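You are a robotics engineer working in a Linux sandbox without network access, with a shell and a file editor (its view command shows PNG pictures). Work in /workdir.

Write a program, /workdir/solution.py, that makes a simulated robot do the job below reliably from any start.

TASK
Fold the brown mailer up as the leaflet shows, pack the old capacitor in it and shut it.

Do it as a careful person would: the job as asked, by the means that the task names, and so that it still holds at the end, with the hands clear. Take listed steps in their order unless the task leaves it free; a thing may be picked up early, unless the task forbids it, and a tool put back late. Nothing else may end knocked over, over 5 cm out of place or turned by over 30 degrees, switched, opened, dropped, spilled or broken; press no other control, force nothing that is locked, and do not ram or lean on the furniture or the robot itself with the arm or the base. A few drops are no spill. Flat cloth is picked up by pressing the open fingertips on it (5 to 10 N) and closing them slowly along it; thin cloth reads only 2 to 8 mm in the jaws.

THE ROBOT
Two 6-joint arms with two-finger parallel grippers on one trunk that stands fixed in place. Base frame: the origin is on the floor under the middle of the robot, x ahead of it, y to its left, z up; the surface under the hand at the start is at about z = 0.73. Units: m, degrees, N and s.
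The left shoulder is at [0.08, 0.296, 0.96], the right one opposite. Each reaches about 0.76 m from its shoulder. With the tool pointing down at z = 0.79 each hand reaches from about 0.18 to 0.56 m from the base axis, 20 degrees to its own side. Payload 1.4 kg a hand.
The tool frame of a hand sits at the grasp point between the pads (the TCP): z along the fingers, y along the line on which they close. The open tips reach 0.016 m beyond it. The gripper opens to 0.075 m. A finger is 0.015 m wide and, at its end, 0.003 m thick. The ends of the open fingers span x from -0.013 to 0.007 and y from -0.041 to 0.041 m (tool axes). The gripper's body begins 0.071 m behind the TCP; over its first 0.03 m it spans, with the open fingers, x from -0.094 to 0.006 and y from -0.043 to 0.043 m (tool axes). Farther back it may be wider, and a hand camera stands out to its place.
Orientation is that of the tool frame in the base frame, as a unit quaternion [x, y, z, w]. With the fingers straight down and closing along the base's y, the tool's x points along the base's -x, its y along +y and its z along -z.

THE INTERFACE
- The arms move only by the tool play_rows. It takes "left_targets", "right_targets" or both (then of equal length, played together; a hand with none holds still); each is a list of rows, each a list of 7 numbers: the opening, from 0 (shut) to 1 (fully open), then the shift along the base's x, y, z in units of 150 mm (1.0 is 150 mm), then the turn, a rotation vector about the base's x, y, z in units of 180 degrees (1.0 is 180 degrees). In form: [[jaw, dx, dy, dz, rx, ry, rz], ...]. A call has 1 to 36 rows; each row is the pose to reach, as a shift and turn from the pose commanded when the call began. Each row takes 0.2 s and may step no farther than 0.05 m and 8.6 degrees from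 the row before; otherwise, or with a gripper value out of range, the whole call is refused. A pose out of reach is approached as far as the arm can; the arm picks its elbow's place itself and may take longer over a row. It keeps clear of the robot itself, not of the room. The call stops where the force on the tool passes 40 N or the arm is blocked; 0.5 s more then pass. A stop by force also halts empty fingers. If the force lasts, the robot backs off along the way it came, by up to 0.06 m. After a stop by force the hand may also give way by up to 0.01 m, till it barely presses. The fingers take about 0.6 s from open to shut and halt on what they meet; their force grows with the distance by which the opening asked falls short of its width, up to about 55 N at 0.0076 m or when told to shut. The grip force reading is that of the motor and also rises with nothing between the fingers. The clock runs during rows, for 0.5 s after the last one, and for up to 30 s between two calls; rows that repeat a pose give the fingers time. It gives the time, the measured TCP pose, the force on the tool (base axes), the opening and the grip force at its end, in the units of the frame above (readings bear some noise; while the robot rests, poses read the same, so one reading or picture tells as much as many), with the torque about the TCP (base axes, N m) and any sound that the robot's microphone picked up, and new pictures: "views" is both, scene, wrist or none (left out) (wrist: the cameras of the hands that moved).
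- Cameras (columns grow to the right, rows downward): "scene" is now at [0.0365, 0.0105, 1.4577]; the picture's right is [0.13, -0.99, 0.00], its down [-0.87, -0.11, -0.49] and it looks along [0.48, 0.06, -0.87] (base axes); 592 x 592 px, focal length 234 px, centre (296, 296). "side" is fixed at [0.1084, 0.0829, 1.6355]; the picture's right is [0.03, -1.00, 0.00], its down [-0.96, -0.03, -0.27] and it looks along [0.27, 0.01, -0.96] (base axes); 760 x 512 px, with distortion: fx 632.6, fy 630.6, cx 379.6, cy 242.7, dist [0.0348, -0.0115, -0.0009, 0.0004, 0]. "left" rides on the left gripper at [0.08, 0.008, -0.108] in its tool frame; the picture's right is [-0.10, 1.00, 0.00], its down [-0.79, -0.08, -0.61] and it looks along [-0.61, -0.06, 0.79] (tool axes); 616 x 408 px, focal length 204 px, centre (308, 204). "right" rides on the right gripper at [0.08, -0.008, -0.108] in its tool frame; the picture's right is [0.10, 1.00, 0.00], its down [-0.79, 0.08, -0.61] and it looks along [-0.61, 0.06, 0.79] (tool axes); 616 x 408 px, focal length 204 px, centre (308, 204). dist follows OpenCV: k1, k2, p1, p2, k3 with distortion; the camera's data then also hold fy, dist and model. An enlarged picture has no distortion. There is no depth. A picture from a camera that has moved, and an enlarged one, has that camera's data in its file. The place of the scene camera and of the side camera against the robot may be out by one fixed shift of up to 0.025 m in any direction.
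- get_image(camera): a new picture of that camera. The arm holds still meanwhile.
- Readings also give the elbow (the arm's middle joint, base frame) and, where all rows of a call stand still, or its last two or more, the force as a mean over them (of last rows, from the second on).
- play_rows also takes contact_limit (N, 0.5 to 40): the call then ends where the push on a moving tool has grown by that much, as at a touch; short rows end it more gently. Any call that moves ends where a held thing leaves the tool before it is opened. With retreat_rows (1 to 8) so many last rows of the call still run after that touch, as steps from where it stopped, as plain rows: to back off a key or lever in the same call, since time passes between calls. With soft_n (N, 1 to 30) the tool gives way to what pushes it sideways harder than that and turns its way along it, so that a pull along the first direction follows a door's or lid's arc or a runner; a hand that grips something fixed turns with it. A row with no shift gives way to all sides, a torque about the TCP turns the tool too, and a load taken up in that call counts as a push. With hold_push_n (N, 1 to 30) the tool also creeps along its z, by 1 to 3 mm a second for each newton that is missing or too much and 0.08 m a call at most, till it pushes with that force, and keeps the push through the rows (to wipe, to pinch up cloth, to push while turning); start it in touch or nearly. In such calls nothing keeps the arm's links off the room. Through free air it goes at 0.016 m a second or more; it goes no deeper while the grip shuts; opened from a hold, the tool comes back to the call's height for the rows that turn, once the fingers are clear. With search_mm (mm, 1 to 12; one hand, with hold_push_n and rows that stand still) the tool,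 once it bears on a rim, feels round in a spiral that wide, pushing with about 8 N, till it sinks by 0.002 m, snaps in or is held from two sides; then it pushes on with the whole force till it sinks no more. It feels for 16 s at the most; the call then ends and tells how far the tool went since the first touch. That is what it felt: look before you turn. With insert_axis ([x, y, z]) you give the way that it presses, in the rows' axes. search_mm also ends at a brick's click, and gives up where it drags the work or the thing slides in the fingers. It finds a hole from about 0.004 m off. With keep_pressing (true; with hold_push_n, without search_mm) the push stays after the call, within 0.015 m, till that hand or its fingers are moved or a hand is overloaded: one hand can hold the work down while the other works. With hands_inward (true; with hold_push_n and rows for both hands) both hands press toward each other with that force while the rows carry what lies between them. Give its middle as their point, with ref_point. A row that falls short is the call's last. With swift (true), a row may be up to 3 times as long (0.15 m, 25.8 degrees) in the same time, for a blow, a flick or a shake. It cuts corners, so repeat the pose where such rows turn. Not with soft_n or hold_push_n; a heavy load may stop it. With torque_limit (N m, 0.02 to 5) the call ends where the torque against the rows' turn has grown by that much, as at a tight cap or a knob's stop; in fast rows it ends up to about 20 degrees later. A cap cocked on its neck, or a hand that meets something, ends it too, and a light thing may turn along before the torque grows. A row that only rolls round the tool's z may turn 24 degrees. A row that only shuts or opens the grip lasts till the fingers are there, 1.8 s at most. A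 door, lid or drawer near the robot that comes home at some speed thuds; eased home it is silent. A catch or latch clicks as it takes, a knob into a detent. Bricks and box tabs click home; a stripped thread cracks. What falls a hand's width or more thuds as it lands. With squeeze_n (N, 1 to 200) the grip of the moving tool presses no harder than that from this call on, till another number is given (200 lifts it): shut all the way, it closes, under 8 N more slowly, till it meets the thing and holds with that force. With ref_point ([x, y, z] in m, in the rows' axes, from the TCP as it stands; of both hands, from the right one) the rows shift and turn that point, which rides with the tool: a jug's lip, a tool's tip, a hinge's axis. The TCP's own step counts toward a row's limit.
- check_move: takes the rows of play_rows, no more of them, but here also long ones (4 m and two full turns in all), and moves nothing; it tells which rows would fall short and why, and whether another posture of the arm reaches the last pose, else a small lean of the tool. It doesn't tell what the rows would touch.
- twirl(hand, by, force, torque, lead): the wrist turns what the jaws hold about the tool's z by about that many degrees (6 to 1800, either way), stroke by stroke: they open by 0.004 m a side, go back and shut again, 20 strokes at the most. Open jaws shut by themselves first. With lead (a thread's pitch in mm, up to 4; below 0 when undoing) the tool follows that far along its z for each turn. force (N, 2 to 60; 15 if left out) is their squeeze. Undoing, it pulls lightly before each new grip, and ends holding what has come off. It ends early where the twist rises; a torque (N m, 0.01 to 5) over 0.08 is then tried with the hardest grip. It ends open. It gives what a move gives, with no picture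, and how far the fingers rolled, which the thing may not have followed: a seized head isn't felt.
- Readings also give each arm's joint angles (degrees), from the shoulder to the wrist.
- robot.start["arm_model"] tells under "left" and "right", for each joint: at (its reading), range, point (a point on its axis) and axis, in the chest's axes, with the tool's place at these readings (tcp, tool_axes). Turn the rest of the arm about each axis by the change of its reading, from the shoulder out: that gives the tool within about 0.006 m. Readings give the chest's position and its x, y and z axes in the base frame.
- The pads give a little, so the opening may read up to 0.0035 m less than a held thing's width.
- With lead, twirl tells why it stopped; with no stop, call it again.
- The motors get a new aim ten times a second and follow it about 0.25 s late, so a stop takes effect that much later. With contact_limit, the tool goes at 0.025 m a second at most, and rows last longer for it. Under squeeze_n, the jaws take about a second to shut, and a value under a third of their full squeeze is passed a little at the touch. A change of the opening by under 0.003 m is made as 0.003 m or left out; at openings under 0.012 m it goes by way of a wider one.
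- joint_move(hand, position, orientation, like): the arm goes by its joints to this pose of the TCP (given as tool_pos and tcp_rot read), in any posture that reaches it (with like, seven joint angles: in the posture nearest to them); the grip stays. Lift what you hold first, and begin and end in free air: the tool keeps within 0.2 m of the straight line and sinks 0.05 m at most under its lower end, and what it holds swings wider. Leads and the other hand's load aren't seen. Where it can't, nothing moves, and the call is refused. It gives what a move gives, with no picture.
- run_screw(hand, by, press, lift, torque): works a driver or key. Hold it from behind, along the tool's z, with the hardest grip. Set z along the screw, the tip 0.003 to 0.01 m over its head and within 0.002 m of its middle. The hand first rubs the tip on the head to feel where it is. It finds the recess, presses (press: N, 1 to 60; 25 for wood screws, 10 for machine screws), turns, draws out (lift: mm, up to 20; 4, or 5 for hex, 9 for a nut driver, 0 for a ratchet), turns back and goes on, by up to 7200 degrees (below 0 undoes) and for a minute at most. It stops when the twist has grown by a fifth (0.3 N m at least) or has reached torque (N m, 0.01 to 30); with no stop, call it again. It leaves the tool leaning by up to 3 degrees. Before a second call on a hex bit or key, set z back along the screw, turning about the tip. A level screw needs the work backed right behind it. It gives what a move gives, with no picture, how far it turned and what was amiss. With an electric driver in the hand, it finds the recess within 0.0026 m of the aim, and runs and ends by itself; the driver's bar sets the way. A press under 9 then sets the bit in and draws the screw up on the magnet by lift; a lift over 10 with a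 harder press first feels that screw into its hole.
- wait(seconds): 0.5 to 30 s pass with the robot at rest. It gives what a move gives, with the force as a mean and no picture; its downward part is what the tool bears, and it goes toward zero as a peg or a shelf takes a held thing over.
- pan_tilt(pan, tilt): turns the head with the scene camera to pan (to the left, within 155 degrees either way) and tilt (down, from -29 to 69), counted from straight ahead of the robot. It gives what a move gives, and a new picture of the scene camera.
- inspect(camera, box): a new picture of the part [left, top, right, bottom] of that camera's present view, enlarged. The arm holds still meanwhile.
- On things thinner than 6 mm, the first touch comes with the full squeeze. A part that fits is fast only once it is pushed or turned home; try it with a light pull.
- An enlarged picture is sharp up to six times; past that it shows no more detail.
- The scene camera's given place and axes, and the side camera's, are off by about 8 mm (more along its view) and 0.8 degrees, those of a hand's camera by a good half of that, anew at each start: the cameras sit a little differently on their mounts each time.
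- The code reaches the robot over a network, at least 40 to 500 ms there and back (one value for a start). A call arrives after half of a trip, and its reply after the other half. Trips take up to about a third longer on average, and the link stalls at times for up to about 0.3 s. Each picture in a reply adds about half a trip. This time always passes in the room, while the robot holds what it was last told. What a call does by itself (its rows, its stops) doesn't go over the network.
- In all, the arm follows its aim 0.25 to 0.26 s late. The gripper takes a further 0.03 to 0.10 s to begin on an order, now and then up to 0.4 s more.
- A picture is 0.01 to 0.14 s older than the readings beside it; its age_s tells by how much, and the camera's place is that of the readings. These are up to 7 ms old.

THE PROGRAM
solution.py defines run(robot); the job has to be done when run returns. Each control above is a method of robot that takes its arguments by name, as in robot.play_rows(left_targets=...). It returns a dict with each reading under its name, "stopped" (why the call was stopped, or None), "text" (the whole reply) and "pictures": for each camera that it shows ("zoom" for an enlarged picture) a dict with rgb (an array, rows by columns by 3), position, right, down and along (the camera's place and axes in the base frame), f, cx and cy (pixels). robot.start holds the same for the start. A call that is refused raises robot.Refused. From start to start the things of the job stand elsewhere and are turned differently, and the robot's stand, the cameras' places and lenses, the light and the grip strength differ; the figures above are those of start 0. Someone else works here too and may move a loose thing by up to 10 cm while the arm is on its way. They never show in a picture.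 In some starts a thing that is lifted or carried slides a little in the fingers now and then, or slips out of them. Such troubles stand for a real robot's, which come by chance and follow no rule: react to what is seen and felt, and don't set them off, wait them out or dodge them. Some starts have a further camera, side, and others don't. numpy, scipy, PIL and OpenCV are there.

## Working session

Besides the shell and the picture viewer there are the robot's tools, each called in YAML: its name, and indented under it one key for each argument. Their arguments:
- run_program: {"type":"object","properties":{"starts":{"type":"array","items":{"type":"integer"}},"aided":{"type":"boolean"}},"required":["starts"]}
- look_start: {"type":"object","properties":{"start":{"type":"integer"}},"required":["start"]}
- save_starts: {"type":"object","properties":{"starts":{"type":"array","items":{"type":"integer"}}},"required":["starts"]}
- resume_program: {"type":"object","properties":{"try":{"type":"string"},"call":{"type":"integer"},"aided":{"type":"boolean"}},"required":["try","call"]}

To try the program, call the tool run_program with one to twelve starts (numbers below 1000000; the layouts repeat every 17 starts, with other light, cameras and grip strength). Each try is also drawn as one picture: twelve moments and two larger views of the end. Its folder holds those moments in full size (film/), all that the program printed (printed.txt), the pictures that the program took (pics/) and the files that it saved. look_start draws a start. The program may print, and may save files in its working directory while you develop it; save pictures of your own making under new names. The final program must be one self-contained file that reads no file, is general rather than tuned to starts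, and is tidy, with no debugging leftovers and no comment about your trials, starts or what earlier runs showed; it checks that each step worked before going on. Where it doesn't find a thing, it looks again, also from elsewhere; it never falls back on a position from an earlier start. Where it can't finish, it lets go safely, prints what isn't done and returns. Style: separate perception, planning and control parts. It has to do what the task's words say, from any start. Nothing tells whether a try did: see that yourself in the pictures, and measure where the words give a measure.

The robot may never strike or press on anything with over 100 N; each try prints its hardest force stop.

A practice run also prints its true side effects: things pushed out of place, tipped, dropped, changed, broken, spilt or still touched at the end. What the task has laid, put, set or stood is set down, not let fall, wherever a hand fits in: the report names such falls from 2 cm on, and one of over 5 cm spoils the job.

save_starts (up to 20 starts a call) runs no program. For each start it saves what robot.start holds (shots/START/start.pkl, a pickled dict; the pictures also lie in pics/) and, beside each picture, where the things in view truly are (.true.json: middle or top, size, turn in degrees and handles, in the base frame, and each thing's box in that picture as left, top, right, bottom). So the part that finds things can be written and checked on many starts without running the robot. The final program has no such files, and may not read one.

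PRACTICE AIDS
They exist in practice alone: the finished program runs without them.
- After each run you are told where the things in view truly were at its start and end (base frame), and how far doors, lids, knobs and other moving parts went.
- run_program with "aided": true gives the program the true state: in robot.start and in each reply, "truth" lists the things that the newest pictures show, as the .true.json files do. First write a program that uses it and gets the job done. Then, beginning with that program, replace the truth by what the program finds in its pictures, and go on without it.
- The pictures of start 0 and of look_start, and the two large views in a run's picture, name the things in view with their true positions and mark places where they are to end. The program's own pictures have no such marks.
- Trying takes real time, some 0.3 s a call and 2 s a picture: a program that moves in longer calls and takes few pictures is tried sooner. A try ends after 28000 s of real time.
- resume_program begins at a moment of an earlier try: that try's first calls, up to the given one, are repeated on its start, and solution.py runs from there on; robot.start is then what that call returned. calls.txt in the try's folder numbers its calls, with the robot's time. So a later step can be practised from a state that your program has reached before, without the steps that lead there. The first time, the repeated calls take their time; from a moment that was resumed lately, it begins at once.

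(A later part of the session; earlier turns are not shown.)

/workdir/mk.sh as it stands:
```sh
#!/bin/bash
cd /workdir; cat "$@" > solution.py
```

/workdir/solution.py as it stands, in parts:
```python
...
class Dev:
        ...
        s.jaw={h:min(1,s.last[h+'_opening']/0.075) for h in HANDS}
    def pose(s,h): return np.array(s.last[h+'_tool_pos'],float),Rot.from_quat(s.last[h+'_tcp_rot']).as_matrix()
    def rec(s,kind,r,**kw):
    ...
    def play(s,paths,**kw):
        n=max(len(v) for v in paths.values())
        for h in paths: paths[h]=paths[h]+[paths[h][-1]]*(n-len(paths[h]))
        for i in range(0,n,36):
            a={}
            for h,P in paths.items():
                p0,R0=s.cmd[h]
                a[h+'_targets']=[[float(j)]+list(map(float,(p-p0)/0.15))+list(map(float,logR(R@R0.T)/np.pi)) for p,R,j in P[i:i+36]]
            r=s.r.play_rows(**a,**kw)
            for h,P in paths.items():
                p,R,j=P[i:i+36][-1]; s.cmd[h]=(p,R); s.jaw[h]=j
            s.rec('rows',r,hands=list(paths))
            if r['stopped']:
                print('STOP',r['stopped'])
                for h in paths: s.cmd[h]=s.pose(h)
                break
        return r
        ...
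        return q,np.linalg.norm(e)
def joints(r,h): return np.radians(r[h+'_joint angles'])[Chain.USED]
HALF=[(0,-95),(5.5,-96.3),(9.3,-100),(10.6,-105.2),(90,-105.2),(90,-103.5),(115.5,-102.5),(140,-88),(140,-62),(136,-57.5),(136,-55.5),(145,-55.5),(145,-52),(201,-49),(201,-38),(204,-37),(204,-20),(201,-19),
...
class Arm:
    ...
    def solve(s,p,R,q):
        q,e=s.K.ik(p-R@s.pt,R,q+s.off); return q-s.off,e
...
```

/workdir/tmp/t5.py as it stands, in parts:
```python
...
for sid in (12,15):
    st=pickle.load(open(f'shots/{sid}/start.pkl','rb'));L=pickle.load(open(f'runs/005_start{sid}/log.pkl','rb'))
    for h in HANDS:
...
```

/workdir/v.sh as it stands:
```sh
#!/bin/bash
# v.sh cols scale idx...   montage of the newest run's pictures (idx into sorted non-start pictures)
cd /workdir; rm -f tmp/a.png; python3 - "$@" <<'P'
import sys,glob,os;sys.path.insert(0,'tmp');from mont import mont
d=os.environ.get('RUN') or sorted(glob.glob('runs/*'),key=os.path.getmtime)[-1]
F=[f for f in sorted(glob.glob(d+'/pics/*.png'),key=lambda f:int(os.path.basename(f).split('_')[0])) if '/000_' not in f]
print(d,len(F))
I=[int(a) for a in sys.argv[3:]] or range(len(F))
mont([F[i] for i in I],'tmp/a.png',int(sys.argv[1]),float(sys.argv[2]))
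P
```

```bash
cd /workdir
cat > dev/core.py <<'E'
import re, time, pickle
import numpy as np, cv2
from scipy.spatial.transform import Rotation
np.set_printoptions(precision=3, suppress=True, linewidth=200)
HANDS = ('left', 'right')
X, Y, UP = np.eye(3)
DOWN = np.diag([-1., 1, -1])
OPEN = 75.
def vec(*a): return np.array(a, float)
def sind(a): return np.sin(np.radians(a))
def cosd(a): return np.cos(np.radians(a))
def norm(v): return float(np.linalg.norm(v))
def spin(a, t):
    x, y, z = a; c, s = np.cos(t), np.sin(t); C = 1 - c
    return np.array([[c+x*x*C, x*y*C-z*s, x*z*C+y*s], [x*y*C+z*s, c+y*y*C, y*z*C-x*s], [x*z*C-y*s, y*z*C+x*s, c+z*z*C]])
def expm(v):
    t = norm(v); return np.eye(3) if t < 1e-12 else spin(np.asarray(v) / t, t)
def logm(R):
    v = vec(R[2, 1]-R[1, 2], R[0, 2]-R[2, 0], R[1, 0]-R[0, 1]) / 2; s = norm(v); c = (np.trace(R) - 1) / 2
    if s < 1e-4 and c < 0: return Rotation.from_matrix(R).as_rotvec()
    return v if s < 1e-9 else v / s * np.arctan2(s, c)
def Rx(d): return spin(X, np.radians(d))
def Ry(d): return spin(Y, np.radians(d))
def Rz(d): return spin(UP, np.radians(d))
def cross(a, b):
    return np.stack([a[..., 1]*b[..., 2]-a[..., 2]*b[..., 1], a[..., 2]*b[..., 0]-a[..., 0]*b[..., 2], a[..., 0]*b[..., 1]-a[..., 1]*b[..., 0]], -1)
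def project(c, P):
    d = np.asarray(P, float) - np.asarray(c['position']) * 1000; z = d @ c['along']
    return np.stack([d @ c['right'] / z * c['f'] + c['cx'], d @ c['down'] / z * c['f'] + c['cy']], -1)
class Failed(Exception): pass
class Chain:
    USED = [0, 1, 3, 4, 5, 6]
    def __init__(s, start, h):
        m = start['arm_model'][h]; U = s.USED
        o = vec(0, 0, round(start['chest position'][2], 3))
        s.at = np.radians(m['at'])[U]; s.lim = np.radians(m['range'])[U]
        s.pt = (np.array(m['point'])[U] + o) * 1000; s.ax = np.array(m['axis'])[U]; s.ax /= np.linalg.norm(s.ax, axis=1)[:, None]
        s.tcp = (np.array(m['tcp']) + o) * 1000
        u, _, vt = np.linalg.svd(np.array(m['tool_axes']).T); s.R = u @ vt
    def links(s, q):
        R = np.eye(3); t = np.zeros(3); P = []; A = []
        for i in range(6):
            P.append(R @ s.pt[i] + t); A.append(R @ s.ax[i])
            Ri = spin(s.ax[i], q[i] - s.at[i]); t = t + R @ (s.pt[i] - Ri @ s.pt[i]); R = R @ Ri
        return R @ s.tcp + t, R @ s.R, np.array(P), np.array(A)
    def fk(s, q): return s.links(q)[:2]
    def ik(s, p, R, q, it=40, clip=True):
        q = np.array(q, float)
        for _ in range(it):
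            p1, R1, P, A = s.links(q); e = np.r_[p - p1, 200 * logm(R @ R1.T)]
            if norm(e) < 0.02: break
            J = np.vstack([cross(A, p1 - P).T, 200 * A.T])
            d = np.linalg.solve(J.T @ J + 10 * np.eye(6), J.T @ e)
            q = q + d * min(1, 0.5 / np.abs(d).max())
            if clip: q = np.clip(q, s.lim[:, 0], s.lim[:, 1])
        return q, norm(e)
class Key:
    """p: where the tool point `at` (x, side, z) is to be; side -1/+1 is a finger's inner face, 0 the middle"""
    def __init__(s, p=None, R=None, w=None, F=None, at=None, M=None, bite=0.):
        s.p = None if p is None else np.asarray(p, float); s.R = R; s.w = w; s.F = None if F is None else np.asarray(F, float); s.at = at
        s.M = None if M is None else np.asarray(M, float); s.bite = bite
    def offset(s, at=None):
        x, side, z = at or s.at; return vec(x, side * s.w / 2, z)
    def tcp(s): return s.p - s.R @ s.offset()
    def point(s, at): return s.tcp() + s.R @ s.offset(at)
TIP = (0, 0, 16)
ZERO = np.zeros(3)
def fill(start, keys, step=25, turn=6):
    out = []; a = start
    for k in keys:
        at = k.at or a.at; p0 = a.point(at)
        b = Key(p0 if k.p is None else k.p, a.R if k.R is None else k.R, a.w if k.w is None else k.w, a.F if k.F is None else k.F, at, a.M if k.M is None else k.M, k.bite)
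        v = logm(b.R @ a.R.T)
        n = int(np.ceil(max(1, norm(b.p - p0) / step, np.degrees(norm(v)) / turn, norm(b.F - a.F) / 4, abs(b.w - a.w) / (step * 2)) - 1e-6))
        for t in np.arange(1, n + 1) / n:
            out.append(Key(p0 + (b.p - p0) * t, expm(v * t) @ a.R, a.w + (b.w - a.w) * t, a.F + (b.F - a.F) * t, at, a.M + (b.M - a.M) * t, b.bite))
        a = b
    return out
class Arm:
    KP = vec(80, 80, 80, 10, 10, 10); FLEX = np.radians([.08, .08, .08, .65, .65, .65]); BIAS = np.radians([0, -.12, 0, 0, 0, 0])
    def __init__(s, start, h):
        s.h = h; s.K = Chain(start, h); s.off = np.zeros(6); s.read(start); s.jaw = min(OPEN, s.opening); s.resync()
    def read(s, r):
        h = s.h
        s.q = s.K.ik(np.array(r[h + '_tool_pos']) * 1000, Rotation.from_quat(r[h + '_tcp_rot']).as_matrix(), np.radians(r[h + '_joint angles'])[Chain.USED], it=3, clip=False)[0]
        s.opening = r[h + '_opening'] * 1000
    def resync(s):
        s.qc = s.q.copy(); s.goal = s.q + s.off; s.slip = np.zeros(6); p, R = s.K.fk(s.goal); s.key = Key(p, R, s.jaw, ZERO, (0, 0, 0), ZERO)
    def torque(s): return s.KP * (s.qc - s.q - s.BIAS)
    def joints(s): return s.q + s.off - s.FLEX * s.torque()
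    def now(s):
        p, R = s.K.fk(s.joints()); return Key(p, R, s.opening, ZERO, (0, 0, 0), ZERO)
    def band(s, p):
        return np.radians([.3, .6 + 3e-3 * (np.hypot(*(p - s.K.pt[0])[:2]) - 330), .55, .45, .5, .5])
    def force(s, at=TIP):
        p, R, P, A = s.K.links(s.joints()); wt = 1 / (s.band(p) * s.KP)
        return np.linalg.lstsq(cross(A, s.now().point(at) - P) / 1000 * wt[:, None], s.torque() * wt, rcond=None)[0]
    def commands(s, rows):
        out = []; q = s.goal; slip = s.slip
        for k in rows:
            q1, e = s.K.ik(k.tcp(), k.R, q, clip=False)
            dq = q1 - q; slip = slip + (np.sign(dq) - slip) * np.minimum(1, abs(dq) / np.radians(0.15)); q = q1
            p, R, P, A = s.K.links(q); tau = (cross(A, k.p - P) @ k.F + A @ k.M) / 1000
            qc = q - s.off + s.BIAS + s.band(p) * slip + tau * (1 / s.KP + s.FLEX)
            if e > 1 or (qc < s.K.lim[:, 0]).any() or (qc > s.K.lim[:, 1]).any(): raise Failed(f'{s.h} hand cannot reach {k.p.round()} e={e:.0f} {np.degrees(qc).round()}')
            out.append((qc, q, slip, k))
        return out
class Frame:
    def __init__(s, t=ZERO, yaw=0.): s.t = np.asarray(t, float); s.yaw = yaw; s.R = Rz(yaw)
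    def out(s, p): return s.t + np.asarray(p, float) @ s.R.T
    def into(s, p): return (np.asarray(p, float) - s.t) @ s.R
    def key(s, k):
        f = lambda v: None if v is None else s.R @ v
        return Key(None if k.p is None else s.out(k.p), f(k.R), k.w, f(k.F), k.at, f(k.M), k.bite)
class Bot:
    def __init__(s, robot):
        s.r = robot; s.last = dict(robot.start); s.A = {h: Arm(robot.start, h) for h in HANDS}; s.f = Frame(); s.T = {}; s.note(robot.start)
    def note(s, r):
        s.last = {**s.last, **r}
        if 'left_joint angles' in r:
            for a in s.A.values(): a.read(r)
        for t in r.get('truth', []): s.T[t['name'].replace('brown mailer', '').strip()] = t
        return r
    def jm(s, h, p, R):
        a = s.A[h]; q, e = a.K.ik(np.asarray(p, float), R, a.goal); pc, Rc = a.K.fk(q - a.off)
        s.note(s.r.joint_move(hand=h, position=(pc / 1000).tolist(), orientation=Rotation.from_matrix(Rc).as_quat().tolist()))
        a.qc = q - a.off; a.goal = q; a.slip = np.zeros(6); a.key = Key(p, R, a.jaw, ZERO, (0, 0, 0), ZERO)
    def send(s, C, **kw):
        n = max(map(len, C.values())); todo = [{h: v[min(i, len(v) - 1)] for h, v in C.items()} for i in range(n)]
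        while todo:
            # split steps that the robot would refuse
            prev = {h: s.A[h].qc for h in C}; batch = []
            while todo and len(batch) < 36:
                row = todo[0]; big = 0
                for h in C:
                    (p0, R0), (p1, R1) = s.A[h].K.fk(prev[h]), s.A[h].K.fk(row[h][0])
                    big = max(big, norm(p1 - p0) / 48, np.degrees(norm(logm(R1 @ R0.T))) / 8.3)
                if big > 1: row = {h: (prev[h] + (row[h][0] - prev[h]) / np.ceil(big * 1.1),) + row[h][1:] for h in C}
                else: todo.pop(0)
                batch.append(row); prev = {h: row[h][0] for h in C}
            args = {}
            for h in C:
                a = s.A[h]; p0, R0 = a.K.fk(a.qc); args[h + '_targets'] = rows = []
                for row in batch:
                    p, R = a.K.fk(row[h][0]); k = row[h][3]
                    rows.append([float(np.clip((k.w - k.bite) / OPEN, 0, 1))] + np.r_[(p - p0) / 150, logm(R @ R0.T) / np.pi].tolist())
            r = s.note(s.r.play_rows(**args, **kw))
            extra = [l for l in r['text'].split('\n') if l and not l.startswith(('stops so', 'left_', 'right_', 'chest', 'head', 'time', 'left joints', 'right joints'))]
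            if extra: print('  NOTE', extra)
            done = len(batch)
            if r['stopped']:
                m = re.search(r'row (\d+)', r['stopped']); done = int(m.group(1)) if m else done
            for h in C:
                a = s.A[h]; a.qc, a.goal, a.slip, a.key = batch[done - 1][h]; a.jaw = a.key.w
            if r['stopped']:
                if 'left the tool' in r['stopped']:
                    for h in C: s.A[h].qc = s.A[h].q.copy()
                    todo = batch[done - 1:] + todo; continue
                for h in C: s.A[h].resync()
                raise Failed(r['stopped'])
            if any('out of reach' in l or 'would meet' in l for l in extra): raise Failed('short')
        return r
    def plan(s, h, keys, step=25, turn=6): return s.A[h].commands(fill(s.A[h].key, [s.f.key(k) for k in keys], step, turn))
    def go(s, h, *keys, step=25, turn=6, **kw): return s.send({h: s.plan(h, keys, step, turn)}, **kw)
    def go2(s, plans, step=25, turn=6, **kw): return s.send({h: s.plan(h, k, step, turn) for h, k in plans.items()}, **kw)
    def tip(s, h, at=TIP): return s.f.into(s.A[h].now().point(at))
    def axes(s, h): return s.f.R.T @ s.A[h].now().R
    def ang(s, *names): return [s.T[n]['now'] for n in names]
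    def true_frame(s):
        """floor pose from the truth's hinge pivots"""
        t = s.T['']; c = np.array(t['centre']) * 1000; return Frame(vec(c[0], c[1], 730), t['yaw'])
    def show(s, tag, h=None):
        o = tag
        if h:
            a = s.A[h]; p = s.tip(h, a.key.at); o += f' p {p.round(1)} err {(p - s.f.into(a.key.p)).round(1)} w {a.opening:.1f} F {(s.f.R.T @ a.force(a.key.at)).round(1)}'
        o += ' | ' + ' '.join(f"{''.join(w[0] for w in n.split())}={t['now']:.0f}" for n, t in sorted(s.T.items()) if 'now' in t and abs(t['now']) > 1.5)
        t = s.T['']; print(o + f" | box {s.f.into(np.array(t['centre']) * 1000).round()} {t['yaw']} t{t['tilt']}")
    def look(s, size=150, c=(0, 0, 30), cam='scene'):
        pic = s.r.start['pictures'][cam]; u = project(pic, s.f.out(c)); w = size * pic['f'] / 750
        return s.note(s.r.inspect(camera=cam, box=[int(u[0] - w), int(u[1] - w), int(u[0] + w), int(u[1] + w)]))
def grip(head, lean=0., beta=0., flip=1):
    """jaws close along `head`; lean>0: the hand's top goes toward `head`; beta tilts it along the hinge"""
    return Rz(head) @ Ry(lean) @ Rx(beta) @ DOWN @ Rz(90 * flip)
def setup(robot, home=True):
    B = Bot(robot); B.A['left'].off = np.radians([-0.07, 0.64, -0.34, 0.25, 0.56, -0.46]); B.A['right'].off = np.radians([-0.33, -1.03, 2.23, -3.0, -0.2, 3.0])
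    for a in B.A.values(): a.resync()
    B.f = Frame([408, -46, 730], -96.2)
    if home: B.jm('left', vec(330, 200, 920), DOWN); B.jm('right', vec(330, -280, 920), DOWN)
    return B
E
cat > dev/crease.py <<'E'
def jaw_for(theta, lean, d, L):
    """opening at which the outer finger holds the flap at theta"""
    a = theta - lean
    if a <= 90: return L * cosd(a) + 1.5 * sind(a) + d * cosd(lean)
    return d * cosd(lean) + (d * sind(lean) + 1.5) * cosd(a) / sind(a) + 1.5 / sind(a)
def crease(B, h, names, hinge, head, L, th0, th1, beta, flip, P=22, C=10, top=48, snap=False, hold=0):
    n = Rz(head) @ X; e = np.asarray(hinge, float); R = lambda l: grip(head, l, beta, flip); A = B.A[h]
    at = (0 if beta == 0 else 6 if R(0)[2, 0] < 0 else -7, np.sign(R(0)[:, 1] @ n), 16)
    d = min(74 - L * cosd(th0), 42); p = e + d * n + 3 * UP; w0 = min(OPEN, L * max(cosd(th0), 0) + d + 8)
    def say(t):
        y = B.axes(h)[:, 1] * at[1]; print(f'{t}: w {A.opening:.1f} lean {-np.degrees(np.arcsin(y[2])):.1f} f2 {(B.tip(h, at) - e - B.f.into(B.true_frame().t)) @ n:.1f} z {B.tip(h, at)[2]:.1f}', B.ang(*names))
    if th0 < 8:
        B.go(h, Key(p - 8 * n + 40 * UP, R(-4), OPEN, ZERO, at), Key(p - 8 * n + 8 * UP))
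        B.go(h, Key(p - 8 * n + 2 * UP), Key(F=-2 * UP), Key(p + 2 * n + 2 * UP, F=-2 * UP + 1.5 * n), step=3); say(' slid')
        p = p + 1 * n; B.go(h, Key(p, R(-2), F=-P * UP))
    else:
        p = p - 5 * n; d -= 5
        B.go(h, Key(p + (L * sind(th0) + 15) * UP, R(0), w0, ZERO, at), Key(p + 3 * UP), Key(p, F=-P * UP), step=12)
    hq = L * sind(th0)
    stick = lambda l: l + np.degrees(np.arcsin(min(1, (hq + d * sind(l)) / L)))
    seq = [(l, stick(l)) for l in np.linspace(0, top, 13)]
    B.go(h, *[Key(p, w=jaw_for(th0, 0, d, L), bite=5)] * 4, squeeze_n=C); say(' shut')
    for part in (seq[:5], seq[5:9], seq[9:]):
        B.go(h, *[Key(p, R(l), jaw_for(t, l, d, L), bite=5) for l, t in part]); say(f'  lean {part[-1][0]:.0f} th {part[-1][1]:.0f} w {A.key.w:.0f}')
    t = seq[-1][1]
    if th1 > t:
        for t1 in np.linspace(t, th1, 4)[1:]:
            B.go(h, Key(p, w=jaw_for(t1, top, d, L)), Key(p), step=2, squeeze_n=30); say(f'  th {t1:.0f} w {A.key.w:.0f}')
    if hold: B.note(B.r.wait(seconds=hold)); say('  held')
    if snap: B.go(h, Key(p, w=OPEN), Key(p))
    elif th0 < 8: B.go(h, *[Key(p, R(l), jaw_for(t, l, d, L), bite=5) for l, t in seq[::-1][:8]], Key(p, R(10), OPEN))
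    else: B.go(h, Key(p, R(15), OPEN), step=2, turn=3)
    B.go(h, Key(p, R(0), OPEN, ZERO), Key(p + 5 * UP - 3 * n)); say('  REST')
    B.go(h, Key(p + 65 * UP - 3 * n)); B.f = B.true_frame(); say('  off')
E
cat > dev/e1.py <<'E'
def run(robot):
    B=setup(robot); h='right'; N=['right back ear']
    a=(B,h,N,[90,75,0],180,50)
    crease(*a,0,0,-30,1)
    crease(*a,B.ang(*N)[0],120,-30,1)
    crease(*a,B.ang(*N)[0],120,-30,1,hold=25)
    crease(*a,B.ang(*N)[0],150,-30,1)
    crease(*a,B.ang(*N)[0],170,-30,1)
    B.note(B.r.wait(seconds=30)); B.show('wait'); B.look()
E
cat > tmp/dry.py <<'E'
# dry run of solution.py against a perfect fake robot (reach check only)
import sys,pickle,json,io,contextlib,numpy as np
exec(open('solution.py').read())
sid=int(sys.argv[1]) if len(sys.argv)>1 else 12
st=pickle.load(open(f'shots/{sid}/start.pkl','rb')); st['truth']=sum([json.load(open(f))['things'] for f in __import__('glob').glob(f'shots/{sid}/pics/*.true.json')],[])
class Fake:
    start=st
    class Refused(Exception): pass
    def __init__(s):
        s.K={h:Chain(st,h) for h in HANDS}; s.q={h:np.radians(st[h+'_joint angles'])[Chain.USED] for h in HANDS}; s.n=0; s.rows=0
    def rep(s):
        r=dict(st); r['text']=''; r['stopped']=None; s.n+=1; r.pop('truth')
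        for h in HANDS:
            p,R=s.K[h].fk(s.q[h]); r[h+'_tool_pos']=p/1000; r[h+'_tcp_rot']=Rotation.from_matrix(R).as_quat(); r[h+'_joint angles']=np.insert(np.degrees(s.q[h]),2,0)
        return r
    def joint_move(s,hand,position,orientation,**k):
        s.q[hand]=s.K[hand].ik(np.array(position)*1000,Rotation.from_quat(orientation).as_matrix(),s.q[hand])[0]; return s.rep()
    def play_rows(s,**k):
        for h in HANDS:
            p0,R0=s.K[h].fk(s.q[h]); prev=np.zeros(7)
            for row in k.get(h+'_targets',[]):
                row=np.array(row); s.rows+=1
                assert np.linalg.norm(row[1:4]-prev[1:4])*.15<.05,('step',h,s.n)
                assert np.degrees(np.linalg.norm(logm(expm(row[4:]*np.pi)@expm(prev[4:]*np.pi).T)))<8.6,('turn',h,s.n); prev=row
                s.q[h],e=s.K[h].ik(p0+row[1:4]*150,expm(row[4:]*np.pi)@R0,s.q[h])
                if e>1: print('LIMIT',h,s.n,np.degrees(s.q[h]).round(),file=sys.stderr)
        return s.rep()
    def __getattr__(s,n): return lambda **k:s.rep()
F=Fake()
with contextlib.redirect_stdout(io.StringIO()): run(F)
print('dry ok',F.n,'calls',F.rows,'rows')
E
./mk.sh dev/core.py dev/crease.py dev/e1.py && python3 tmp/dry.py
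```

```text
dry ok 67 calls 340 rows
```

run_program:
  starts: [12]
  aided: true

```text
start 12: the program ran to its end; ended at 181 s after 67 calls; force stops 0; side effects: none; picture: runs/027_start12/film.png
truly, at the start (base frame, m): brown mailer middle [0.408, -0.046, 0.731], turned -96.0 degrees; old capacitor middle [0.505, -0.298, 0.746], turned -76.0 degrees; brown mailer inside top [0.412, -0.046, 0.733], turned -96.0 degrees; brown mailer left front ear middle [0.343, 0.076, 0.731], turned to -0.0 degrees (shut 90.0, open 0.0); brown mailer left outer wall middle [0.421, 0.073, 0.731], turned to -0.0 degrees (shut 90.0, open 0.0); brown mailer front wall middle [0.329, -0.037, 0.731], turned to 0.0 degrees (shut 90.0, open 0.0); brown mailer left wall top middle [0.424, 0.101, 0.731], turned to 0.0 degrees (shut 90.0, open 0.0); brown mailer left inner wall middle [0.427, 0.129, 0.731], turned to 0.0 degrees (shut 90.0, open 0.0); brown mailer left back ear middle [0.498, 0.059, 0.731], turned to 0.0 degrees (shut 90.0, open 0.0); brown mailer right inner wall middle [0.389, -0.221, 0.731], turned to 0.0 degrees (shut 90.0, open 0.0); brown mailer right front ear middle [0.318, -0.15, 0.731], turned to -0.0 degrees (shut 90.0, open 0.0); brown mailer right wall top middle [0.392, -0.193, 0.731], turned to 0.0 degrees (shut 90.0, open 0.0); brown mailer back wall middle [0.487, -0.054, 0.731], turned to -0.0 degrees (shut 90.0, open 0.0); brown mailer right outer wall middle [0.395, -0.164, 0.731], turned to -0.0 degrees (shut 90.0, open 0.0); brown mailer right back ear middle [0.473, -0.167, 0.731], turned to 0.0 degrees (shut 90.0, open 0.0); brown mailer left lid wing middle [0.577, 0.037, 0.731], turned to 0.0 degrees (shut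 90.0, open 0.0)
truly, at the end (base frame, m): brown mailer middle [0.408, -0.044, 0.732], turned -98.0 degrees; old capacitor middle [0.505, -0.298, 0.746], turned -76.0 degrees; brown mailer inside top [0.412, -0.045, 0.733], turned -98.0 degrees; brown mailer right back ear middle [0.47, -0.167, 0.734], turned to 6.7 degrees (shut 90.0, open 0.0); brown mailer right outer wall middle [0.392, -0.162, 0.732], turned to 0.0 degrees (shut 90.0, open 0.0); brown mailer right lid wing middle [0.552, -0.165, 0.732], turned to 0.1 degrees (shut 90.0, open 0.0); brown mailer right wall top middle [0.388, -0.191, 0.732], turned to -0.0 degrees (shut 90.0, open 0.0); brown mailer right inner wall middle [0.384, -0.219, 0.732], turned to -0.0 degrees (shut 90.0, open 0.0); brown mailer back wall middle [0.487, -0.055, 0.732], turned to 0.0 degrees (shut 90.0, open 0.0); brown mailer lid middle [0.564, -0.065, 0.732], turned to 0.0 degrees (shut 90.0, open 0.0); brown mailer right front ear middle [0.315, -0.146, 0.732], turned to 0.0 degrees (shut 90.0, open 0.0); brown mailer front wall middle [0.33, -0.033, 0.732], turned to -0.0 degrees (shut 90.0, open 0.0); brown mailer tuck flap middle [0.638, -0.075, 0.732], turned to -0.0 degrees (shut 90.0, open 0.0); brown mailer left front ear middle [0.346, 0.079, 0.732], turned to 0.0 degrees (shut 90.0, open 0.0); brown mailer left inner wall middle [0.432, 0.131, 0.732], turned to 0.0 degrees (shut 90.0, open 0.0); brown mailer left wall top middle [0.428, 0.102, 0.732], turned to 0.0 degrees (shut 90.0, open 0.0)
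truly, parts that move: brown mailer left front ear turns from 90 (shut) to 0 (open) degrees: -0 at the start, -0 to -0 on the way, 0 at the end; brown mailer left outer wall turns from 90 (shut) to 0 (open) degrees: -0 at the start, -0 to -0 on the way, 0 at the end; brown mailer front wall turns from 90 (shut) to 0 (open) degrees: 0 at the start, 0 to 0 on the way, -0 at the end; brown mailer left wall top turns from 90 (shut) to 0 (open) degrees: 0 at the start, 0 to 0 on the way, 0 at the end; brown mailer left inner wall turns from 90 (shut) to 0 (open) degrees: 0 at the start, 0 to 0 on the way, 0 at the end; brown mailer left back ear turns from 90 (shut) to 0 (open) degrees: 0 at the start, 0 to 0 on the way, 0 at the end; brown mailer right inner wall turns from 90 (shut) to 0 (open) degrees: 0 at the start, 0 to 0 on the way, -0 at the end; brown mailer right front ear turns from 90 (shut) to 0 (open) degrees: -0 at the start, -0 to -0 on the way, 0 at the end
 slid: w 75.0 lean -2.4 f2 20.3 z 1.7 [0.0]
 shut: w 69.9 lean -1.7 f2 22.1 z 4.1 [0.0]
  lean 16 th 24 w 73: w 68.2 lean 16.6 f2 21.6 z 6.4 [5.3]
  lean 32 th 47 w 69: w 63.8 lean 32.6 f2 22.0 z 9.2 [5.3]
  lean 48 th 69 w 63: w 59.0 lean 49.1 f2 22.2 z 11.9 [5.3]
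  REST: w 75.0 lean 0.2 f2 18.7 z 5.7 [5.3]
  off: w 75.0 lean -0.1 f2 19.6 z 68.9 [5.3]
 slid: w 75.0 lean -2.1 f2 19.6 z 1.0 [5.3]
 shut: w 69.6 lean -1.0 f2 20.2 z 1.2 [5.3]
  lean 16 th 29 w 72: w 67.7 lean 17.1 f2 20.1 z 5.9 [5.3]
  lean 32 th 52 w 68: w 63.3 lean 33.3 f2 21.0 z 9.2 [5.3]
  lean 48 th 75 w 61: w 55.0 lean 49.0 f2 21.0 z 11.8 [5.3]
  th 90 w 54: w 56.1 lean 49.8 f2 20.9 z 12.2 [5.3]
  th 105 w 45: w 43.3 lean 49.3 f2 20.0 z 12.0 [5.3]
  th 120 w 33: w 31.4 lean 49.0 f2 20.2 z 12.3 [5.3]
  REST: w 75.0 lean 0.4 f2 18.8 z 6.8 [5.3]
  off: w 75.0 lean -0.2 f2 22.6 z 68.5 [5.3]
 slid: w 75.0 lean -2.4 f2 18.4 z 1.3 [5.3]
 shut: w 68.9 lean -1.2 f2 19.4 z 2.4 [5.3]
  lean 16 th 29 w 72: w 68.2 lean 16.6 f2 18.8 z 6.1 [5.3]
  lean 32 th 52 w 68: w 63.8 lean 32.8 f2 19.8 z 9.2 [5.3]
  lean 48 th 75 w 61: w 54.4 lean 48.9 f2 20.1 z 11.6 [5.3]
  th 90 w 54: w 52.6 lean 49.6 f2 20.2 z 12.1 [5.3]
  th 105 w 45: w 45.6 lean 49.5 f2 20.2 z 12.2 [5.3]
  th 120 w 33: w 30.8 lean 48.7 f2 20.6 z 12.3 [5.3]
  held: w 30.8 lean 48.9 f2 20.7 z 12.3 [5.3]
  REST: w 75.0 lean 0.4 f2 20.2 z 3.7 [5.3]
  off: w 75.0 lean -0.2 f2 22.5 z 67.2 [5.3]
 slid: w 75.0 lean -2.1 f2 19.3 z 1.4 [5.3]
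 shut: w 69.0 lean -0.8 f2 20.4 z 2.8 [5.3]
  lean 16 th 29 w 72: w 68.1 lean 16.8 f2 20.8 z 6.8 [6.5]
  lean 32 th 52 w 68: w 63.7 lean 32.4 f2 20.6 z 9.0 [6.5]
  lean 48 th 75 w 61: w 54.3 lean 48.8 f2 21.0 z 11.8 [6.5]
  th 100 w 48: w 46.0 lean 49.3 f2 21.0 z 12.3 [6.5]
  th 125 w 29: w 26.6 lean 48.7 f2 21.3 z 12.7 [6.5]
  th 150 w 14: w 14.9 lean 48.9 f2 21.4 z 13.2 [6.5]
  REST: w 73.6 lean 0.3 f2 19.5 z 6.5 [6.5]
  off: w 73.6 lean 0.2 f2 20.7 z 67.2 [6.5]
 slid: w 73.7 lean -2.1 f2 18.6 z 1.3 [6.5]
 shut: w 70.5 lean -1.0 f2 19.5 z 2.9 [6.5]
  lean 16 th 30 w 72: w 66.6 lean 17.1 f2 19.3 z 6.4 [6.7]
  lean 32 th 54 w 68: w 62.0 lean 32.7 f2 19.7 z 9.2 [6.7]
  lean 48 th 76 w 61: w 57.2 lean 49.6 f2 20.0 z 11.8 [6.7]
  th 108 w 43: w 40.6 lean 48.8 f2 19.2 z 11.9 [6.7]
  th 139 w 18: w 18.7 lean 48.9 f2 19.5 z 13.0 [6.7]
  th 170 w 6: w 3.5 lean 49.0 f2 19.7 z 13.2 [6.7]
  REST: w 73.3 lean 0.9 f2 16.2 z 3.0 [6.7]
  off: w 73.3 lean -0.0 f2 20.0 z 67.7 [6.7]
wait | rbe=7 | box [0. 0. 2.] -98.0 t0
```

```bash
cd /workdir && sed -i 's/bite=5/bite=14/g' dev/crease.py && ./mk.sh dev/core.py dev/crease.py dev/e1.py && python3 tmp/dry.py
```

```text
dry ok 67 calls 340 rows
```

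run_program:
  starts: [12]
  aided: true

```text
start 12: the program ran to its end; ended at 170 s after 58 calls; force stops 0; side effects: none; picture: runs/028_start12/film.png
truly, at the start (base frame, m): brown mailer middle [0.408, -0.046, 0.731], turned -96.0 degrees; old capacitor middle [0.505, -0.298, 0.746], turned -76.0 degrees; brown mailer inside top [0.412, -0.046, 0.733], turned -96.0 degrees; brown mailer left front ear middle [0.343, 0.076, 0.731], turned to -0.0 degrees (shut 90.0, open 0.0); brown mailer left outer wall middle [0.421, 0.073, 0.731], turned to -0.0 degrees (shut 90.0, open 0.0); brown mailer front wall middle [0.329, -0.037, 0.731], turned to 0.0 degrees (shut 90.0, open 0.0); brown mailer left wall top middle [0.424, 0.101, 0.731], turned to 0.0 degrees (shut 90.0, open 0.0); brown mailer left inner wall middle [0.427, 0.129, 0.731], turned to 0.0 degrees (shut 90.0, open 0.0); brown mailer left back ear middle [0.498, 0.059, 0.731], turned to 0.0 degrees (shut 90.0, open 0.0); brown mailer right inner wall middle [0.389, -0.221, 0.731], turned to 0.0 degrees (shut 90.0, open 0.0); brown mailer right front ear middle [0.318, -0.15, 0.731], turned to -0.0 degrees (shut 90.0, open 0.0); brown mailer right wall top middle [0.392, -0.193, 0.731], turned to 0.0 degrees (shut 90.0, open 0.0); brown mailer back wall middle [0.487, -0.054, 0.731], turned to -0.0 degrees (shut 90.0, open 0.0); brown mailer right outer wall middle [0.395, -0.164, 0.731], turned to -0.0 degrees (shut 90.0, open 0.0); brown mailer right back ear middle [0.473, -0.167, 0.731], turned to 0.0 degrees (shut 90.0, open 0.0); brown mailer left lid wing middle [0.577, 0.037, 0.731], turned to 0.0 degrees (shut 90.0, open 0.0)
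truly, at the end (base frame, m): brown mailer middle [0.408, -0.044, 0.732], turned -97.0 degrees; old capacitor middle [0.505, -0.298, 0.746], turned -76.0 degrees; brown mailer inside top [0.412, -0.044, 0.733], turned -97.0 degrees; brown mailer right back ear middle [0.475, -0.139, 0.755], turned to 100.4 degrees (shut 90.0, open 0.0); brown mailer right outer wall middle [0.394, -0.162, 0.732], turned to 0.8 degrees (shut 90.0, open 0.0); brown mailer back wall middle [0.487, -0.054, 0.731], turned to 0.0 degrees (shut 90.0, open 0.0); brown mailer right lid wing middle [0.553, -0.163, 0.732], turned to 0.8 degrees (shut 90.0, open 0.0); brown mailer right wall top middle [0.39, -0.191, 0.732], turned to 0.0 degrees (shut 90.0, open 0.0); brown mailer right inner wall middle [0.387, -0.219, 0.733], turned to 0.0 degrees (shut 90.0, open 0.0); brown mailer lid middle [0.565, -0.063, 0.732], turned to 0.5 degrees (shut 90.0, open 0.0); brown mailer right front ear middle [0.317, -0.147, 0.732], turned to 1.1 degrees (shut 90.0, open 0.0); brown mailer front wall middle [0.33, -0.034, 0.732], turned to -0.0 degrees (shut 90.0, open 0.0); brown mailer tuck flap middle [0.638, -0.073, 0.733], turned to -0.0 degrees (shut 90.0, open 0.0); brown mailer left back ear middle [0.5, 0.059, 0.732], turned to 0.3 degrees (shut 90.0, open 0.0); brown mailer left lid wing middle [0.578, 0.036, 0.732], turned to 0.9 degrees (shut 90.0, open 0.0); brown mailer left inner wall middle [0.43, 0.131, 0.733], turned to -0.0 degrees (shut 90.0, open 0.0)
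truly, parts that move: brown mailer left front ear turns from 90 (shut) to 0 (open) degrees: -0 at the start, -0 to -0 on the way, -0 at the end; brown mailer left outer wall turns from 90 (shut) to 0 (open) degrees: -0 at the start, -0 to 1 on the way, 0.9 at the end; brown mailer front wall turns from 90 (shut) to 0 (open) degrees: 0 at the start, 0 to 0 on the way, -0 at the end; brown mailer left wall top turns from 90 (shut) to 0 (open) degrees: 0 at the start, -0.1 to 0 on the way, -0.1 at the end; brown mailer left inner wall turns from 90 (shut) to 0 (open) degrees: 0 at the start, 0 to 0 on the way, -0 at the end; brown mailer left back ear turns from 90 (shut) to 0 (open) degrees: 0 at the start, 0 to 0.3 on the way, 0.3 at the end; brown mailer right inner wall turns from 90 (shut) to 0 (open) degrees: 0 at the start, 0 to 0 on the way, 0 at the end; brown mailer right front ear turns from 90 (shut) to 0 (open) degrees: -0 at the start, -0 to 1.1 on the way, 1.1 at the end
 slid: w 75.0 lean -2.1 f2 17.2 z 1.2 [0.0]
 shut: w 65.9 lean -0.9 f2 18.3 z 4.6 [0.4]
  lean 16 th 24 w 73: w 64.2 lean 17.1 f2 17.5 z 6.2 [24.8]
  lean 32 th 47 w 69: w 60.2 lean 33.6 f2 17.4 z 9.3 [46.3]
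  lean 48 th 69 w 63: w 54.2 lean 50.6 f2 15.6 z 12.5 [65.6]
  REST: w 74.6 lean 0.7 f2 15.2 z 3.5 [30.3]
  off: w 74.6 lean 0.2 f2 18.3 z 68.6 [30.3]
 shut: w 66.1 lean 0.2 f2 23.5 z 1.7 [30.9]
  lean 16 th 56 w 64: w 57.1 lean 16.8 f2 20.5 z 6.3 [60.7]
  lean 32 th 83 w 54: w 44.2 lean 35.0 f2 15.8 z 10.1 [85.9]
  lean 48 th 111 w 42: w 25.8 lean 49.6 f2 25.7 z 12.8 [127.0]
  th 114 w 39: w 37.0 lean 50.4 f2 26.4 z 12.4 [116.0]
  th 117 w 37: w 34.6 lean 50.1 f2 25.7 z 12.2 [118.5]
  th 120 w 34: w 32.5 lean 49.7 f2 25.9 z 12.3 [120.7]
  REST: w 75.0 lean 0.2 f2 20.4 z 6.0 [66.4]
  off: w 75.0 lean -0.1 f2 22.5 z 67.9 [66.4]
 shut: w 49.2 lean -0.0 f2 33.9 z 1.8 [72.3]
  lean 16 th 106 w 37: w 25.1 lean 15.5 f2 34.6 z 6.9 [144.7]
  NOTE ['stopped in row 4 (right hand): the held thing left the tool; the commanded pose is now the measured one']
  lean 32 th 122 w 33: w 18.7 lean 32.2 f2 31.0 z 9.7 [145.0]
  NOTE ['stopped in row 4 (right hand): the held thing left the tool; the commanded pose is now the measured one']
  lean 48 th 138 w 26: w 11.1 lean 47.2 f2 32.2 z 11.6 [158.4]
  held: w 11.0 lean 47.3 f2 31.9 z 11.8 [158.4]
  REST: w 74.8 lean -1.1 f2 30.2 z -0.7 [95.1]
  off: w 74.9 lean -3.1 f2 38.0 z 58.4 [95.1]
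 shut: w 44.4 lean -2.7 f2 45.3 z 0.8 [115.9]
  lean 16 th 106 w 37: w 28.1 lean 12.1 f2 44.7 z 1.7 [159.7]
  lean 32 th 122 w 33: w 20.0 lean 27.9 f2 45.5 z 9.1 [159.6]
  lean 48 th 138 w 26: w 10.8 lean 44.1 f2 45.0 z 12.0 [166.7]
  th 142 w 24: w 21.9 lean 45.5 f2 45.5 z 12.1 [151.1]
  th 146 w 22: w 21.9 lean 45.7 f2 45.8 z 12.1 [151.1]
  th 150 w 20: w 18.4 lean 45.4 f2 45.7 z 11.7 [156.7]
  REST: w 75.0 lean -3.8 f2 43.1 z 1.6 [97.9]
  off: w 75.0 lean -3.5 f2 40.4 z 57.5 [97.9]
 shut: w 45.5 lean -2.5 f2 46.2 z 0.8 [118.0]
  lean 16 th 106 w 37: w 27.2 lean 11.7 f2 46.6 z 3.6 [162.8]
  lean 32 th 122 w 33: w 17.3 lean 27.4 f2 45.8 z 9.1 [164.2]
  lean 48 th 138 w 26: w 10.1 lean 44.6 f2 46.2 z 11.9 [167.8]
  th 149 w 21: w 19.4 lean 46.1 f2 46.2 z 12.0 [155.5]
  th 159 w 15: w 13.0 lean 45.7 f2 46.5 z 12.1 [164.7]
  th 170 w 8: w 8.0 lean 45.6 f2 46.8 z 12.2 [170.7]
  REST: w 75.0 lean -3.6 f2 43.8 z 1.8 [100.4]
  off: w 75.0 lean -3.7 f2 44.1 z 59.1 [100.4]
wait | rbe=100 | box [0. 0. 2.] -97.0 t0
```

```bash
cd /workdir
for d in runs/00[2-9]*; do echo $d $(ls $d/pics/*.png | wc -l) $(ls $d/pics/*.png | grep -c zoom); done
```

```text
runs/002_start1 8 3
runs/003_start1 17 12
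runs/004_start12 9 4
runs/005_start12 48 0
runs/005_start15 48 0
runs/006_start12 4 0
runs/007_start11 4 0
runs/008_start12 12 7
runs/009_start12 13 9
```

```bash
cd /workdir && RUN=runs/003_start1 ./v.sh 4 0.6 && ls -la tmp/a.png
```

```text
runs/003_start1 13
-rw-r--r-- 1 agent agent 2115686 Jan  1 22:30 tmp/a.png
```

View /workdir/tmp/a.png

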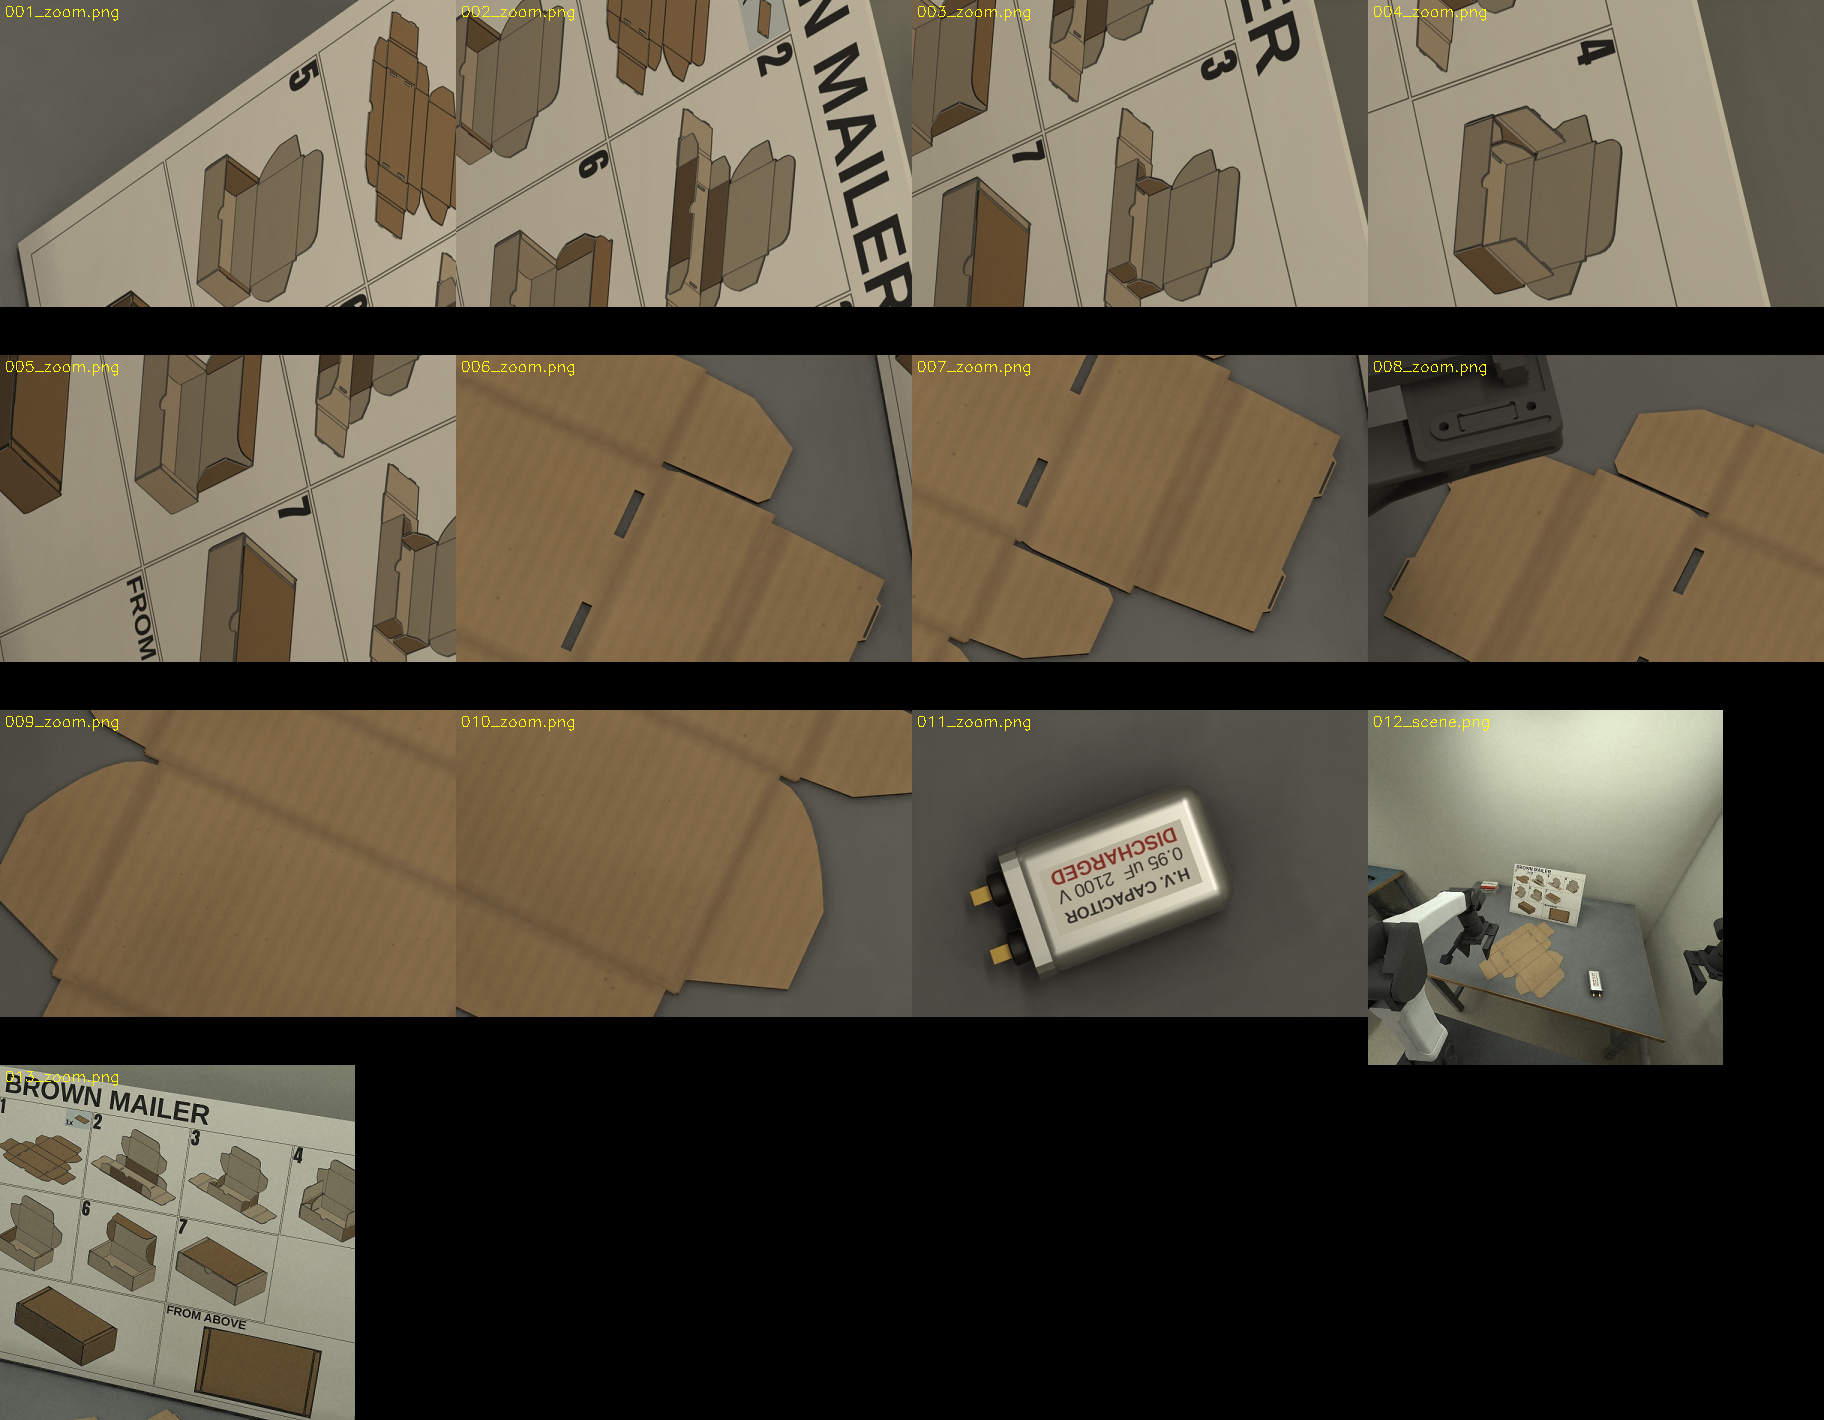

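```bash
cd /workdir && RUN=runs/008_start12 ./v.sh 3 0.6 0 1 2 3 4 5 && ls -la tmp/a.png && python3 -c "
import pickle,numpy as np
np.set_printoptions(precision=3,suppress=True)
s=pickle.load(open('shots/12/start.pkl','rb'));m=s['arm_model']['right']
for k,v in m.items(): print(k,v)"
```

```text
runs/008_start12 8
-rw-r--r-- 1 agent agent 969673 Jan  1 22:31 tmp/a.png
at [10.16, 5.2, 0.0, 94.27, 80.56, 89.57, 10.1]
range [[-148.0, 173.0], [-88.0, 118.0], [0.0, 0.0], [2.0, 175.0], [-88.0, 88.0], [2.0, 178.0], [-118.0, 118.0]]
point [[0.06, -0.3, -0.0409], [0.0797, -0.2964, 0.0], [0.0797, -0.2964, 0.0], [0.1032, -0.2922, 0.2629], [0.3508, -0.2479, 0.2818], [0.3897, -0.2409, 0.2077], [0.3507, -0.2476, 0.1725]]
axis [[0.0, 0.0, 1.0], [-0.1763, 0.9843, 0.0], [0.0, 0.0, 0.0], [-0.1763, 0.9843, 0.0], [-0.1763, 0.9843, 0.0], [-0.9843, -0.1763, 0.0007], [-0.002, 0.0073, -1.0]]
slides [False, False, False, False, False, False, False]
tcp [0.3065, -0.2467, 0.0416]
tool_axes [[-1.0, -0.0011, 0.002], [-0.0011, 1.0, 0.0073], [-0.002, 0.0073, -1.0]]
```

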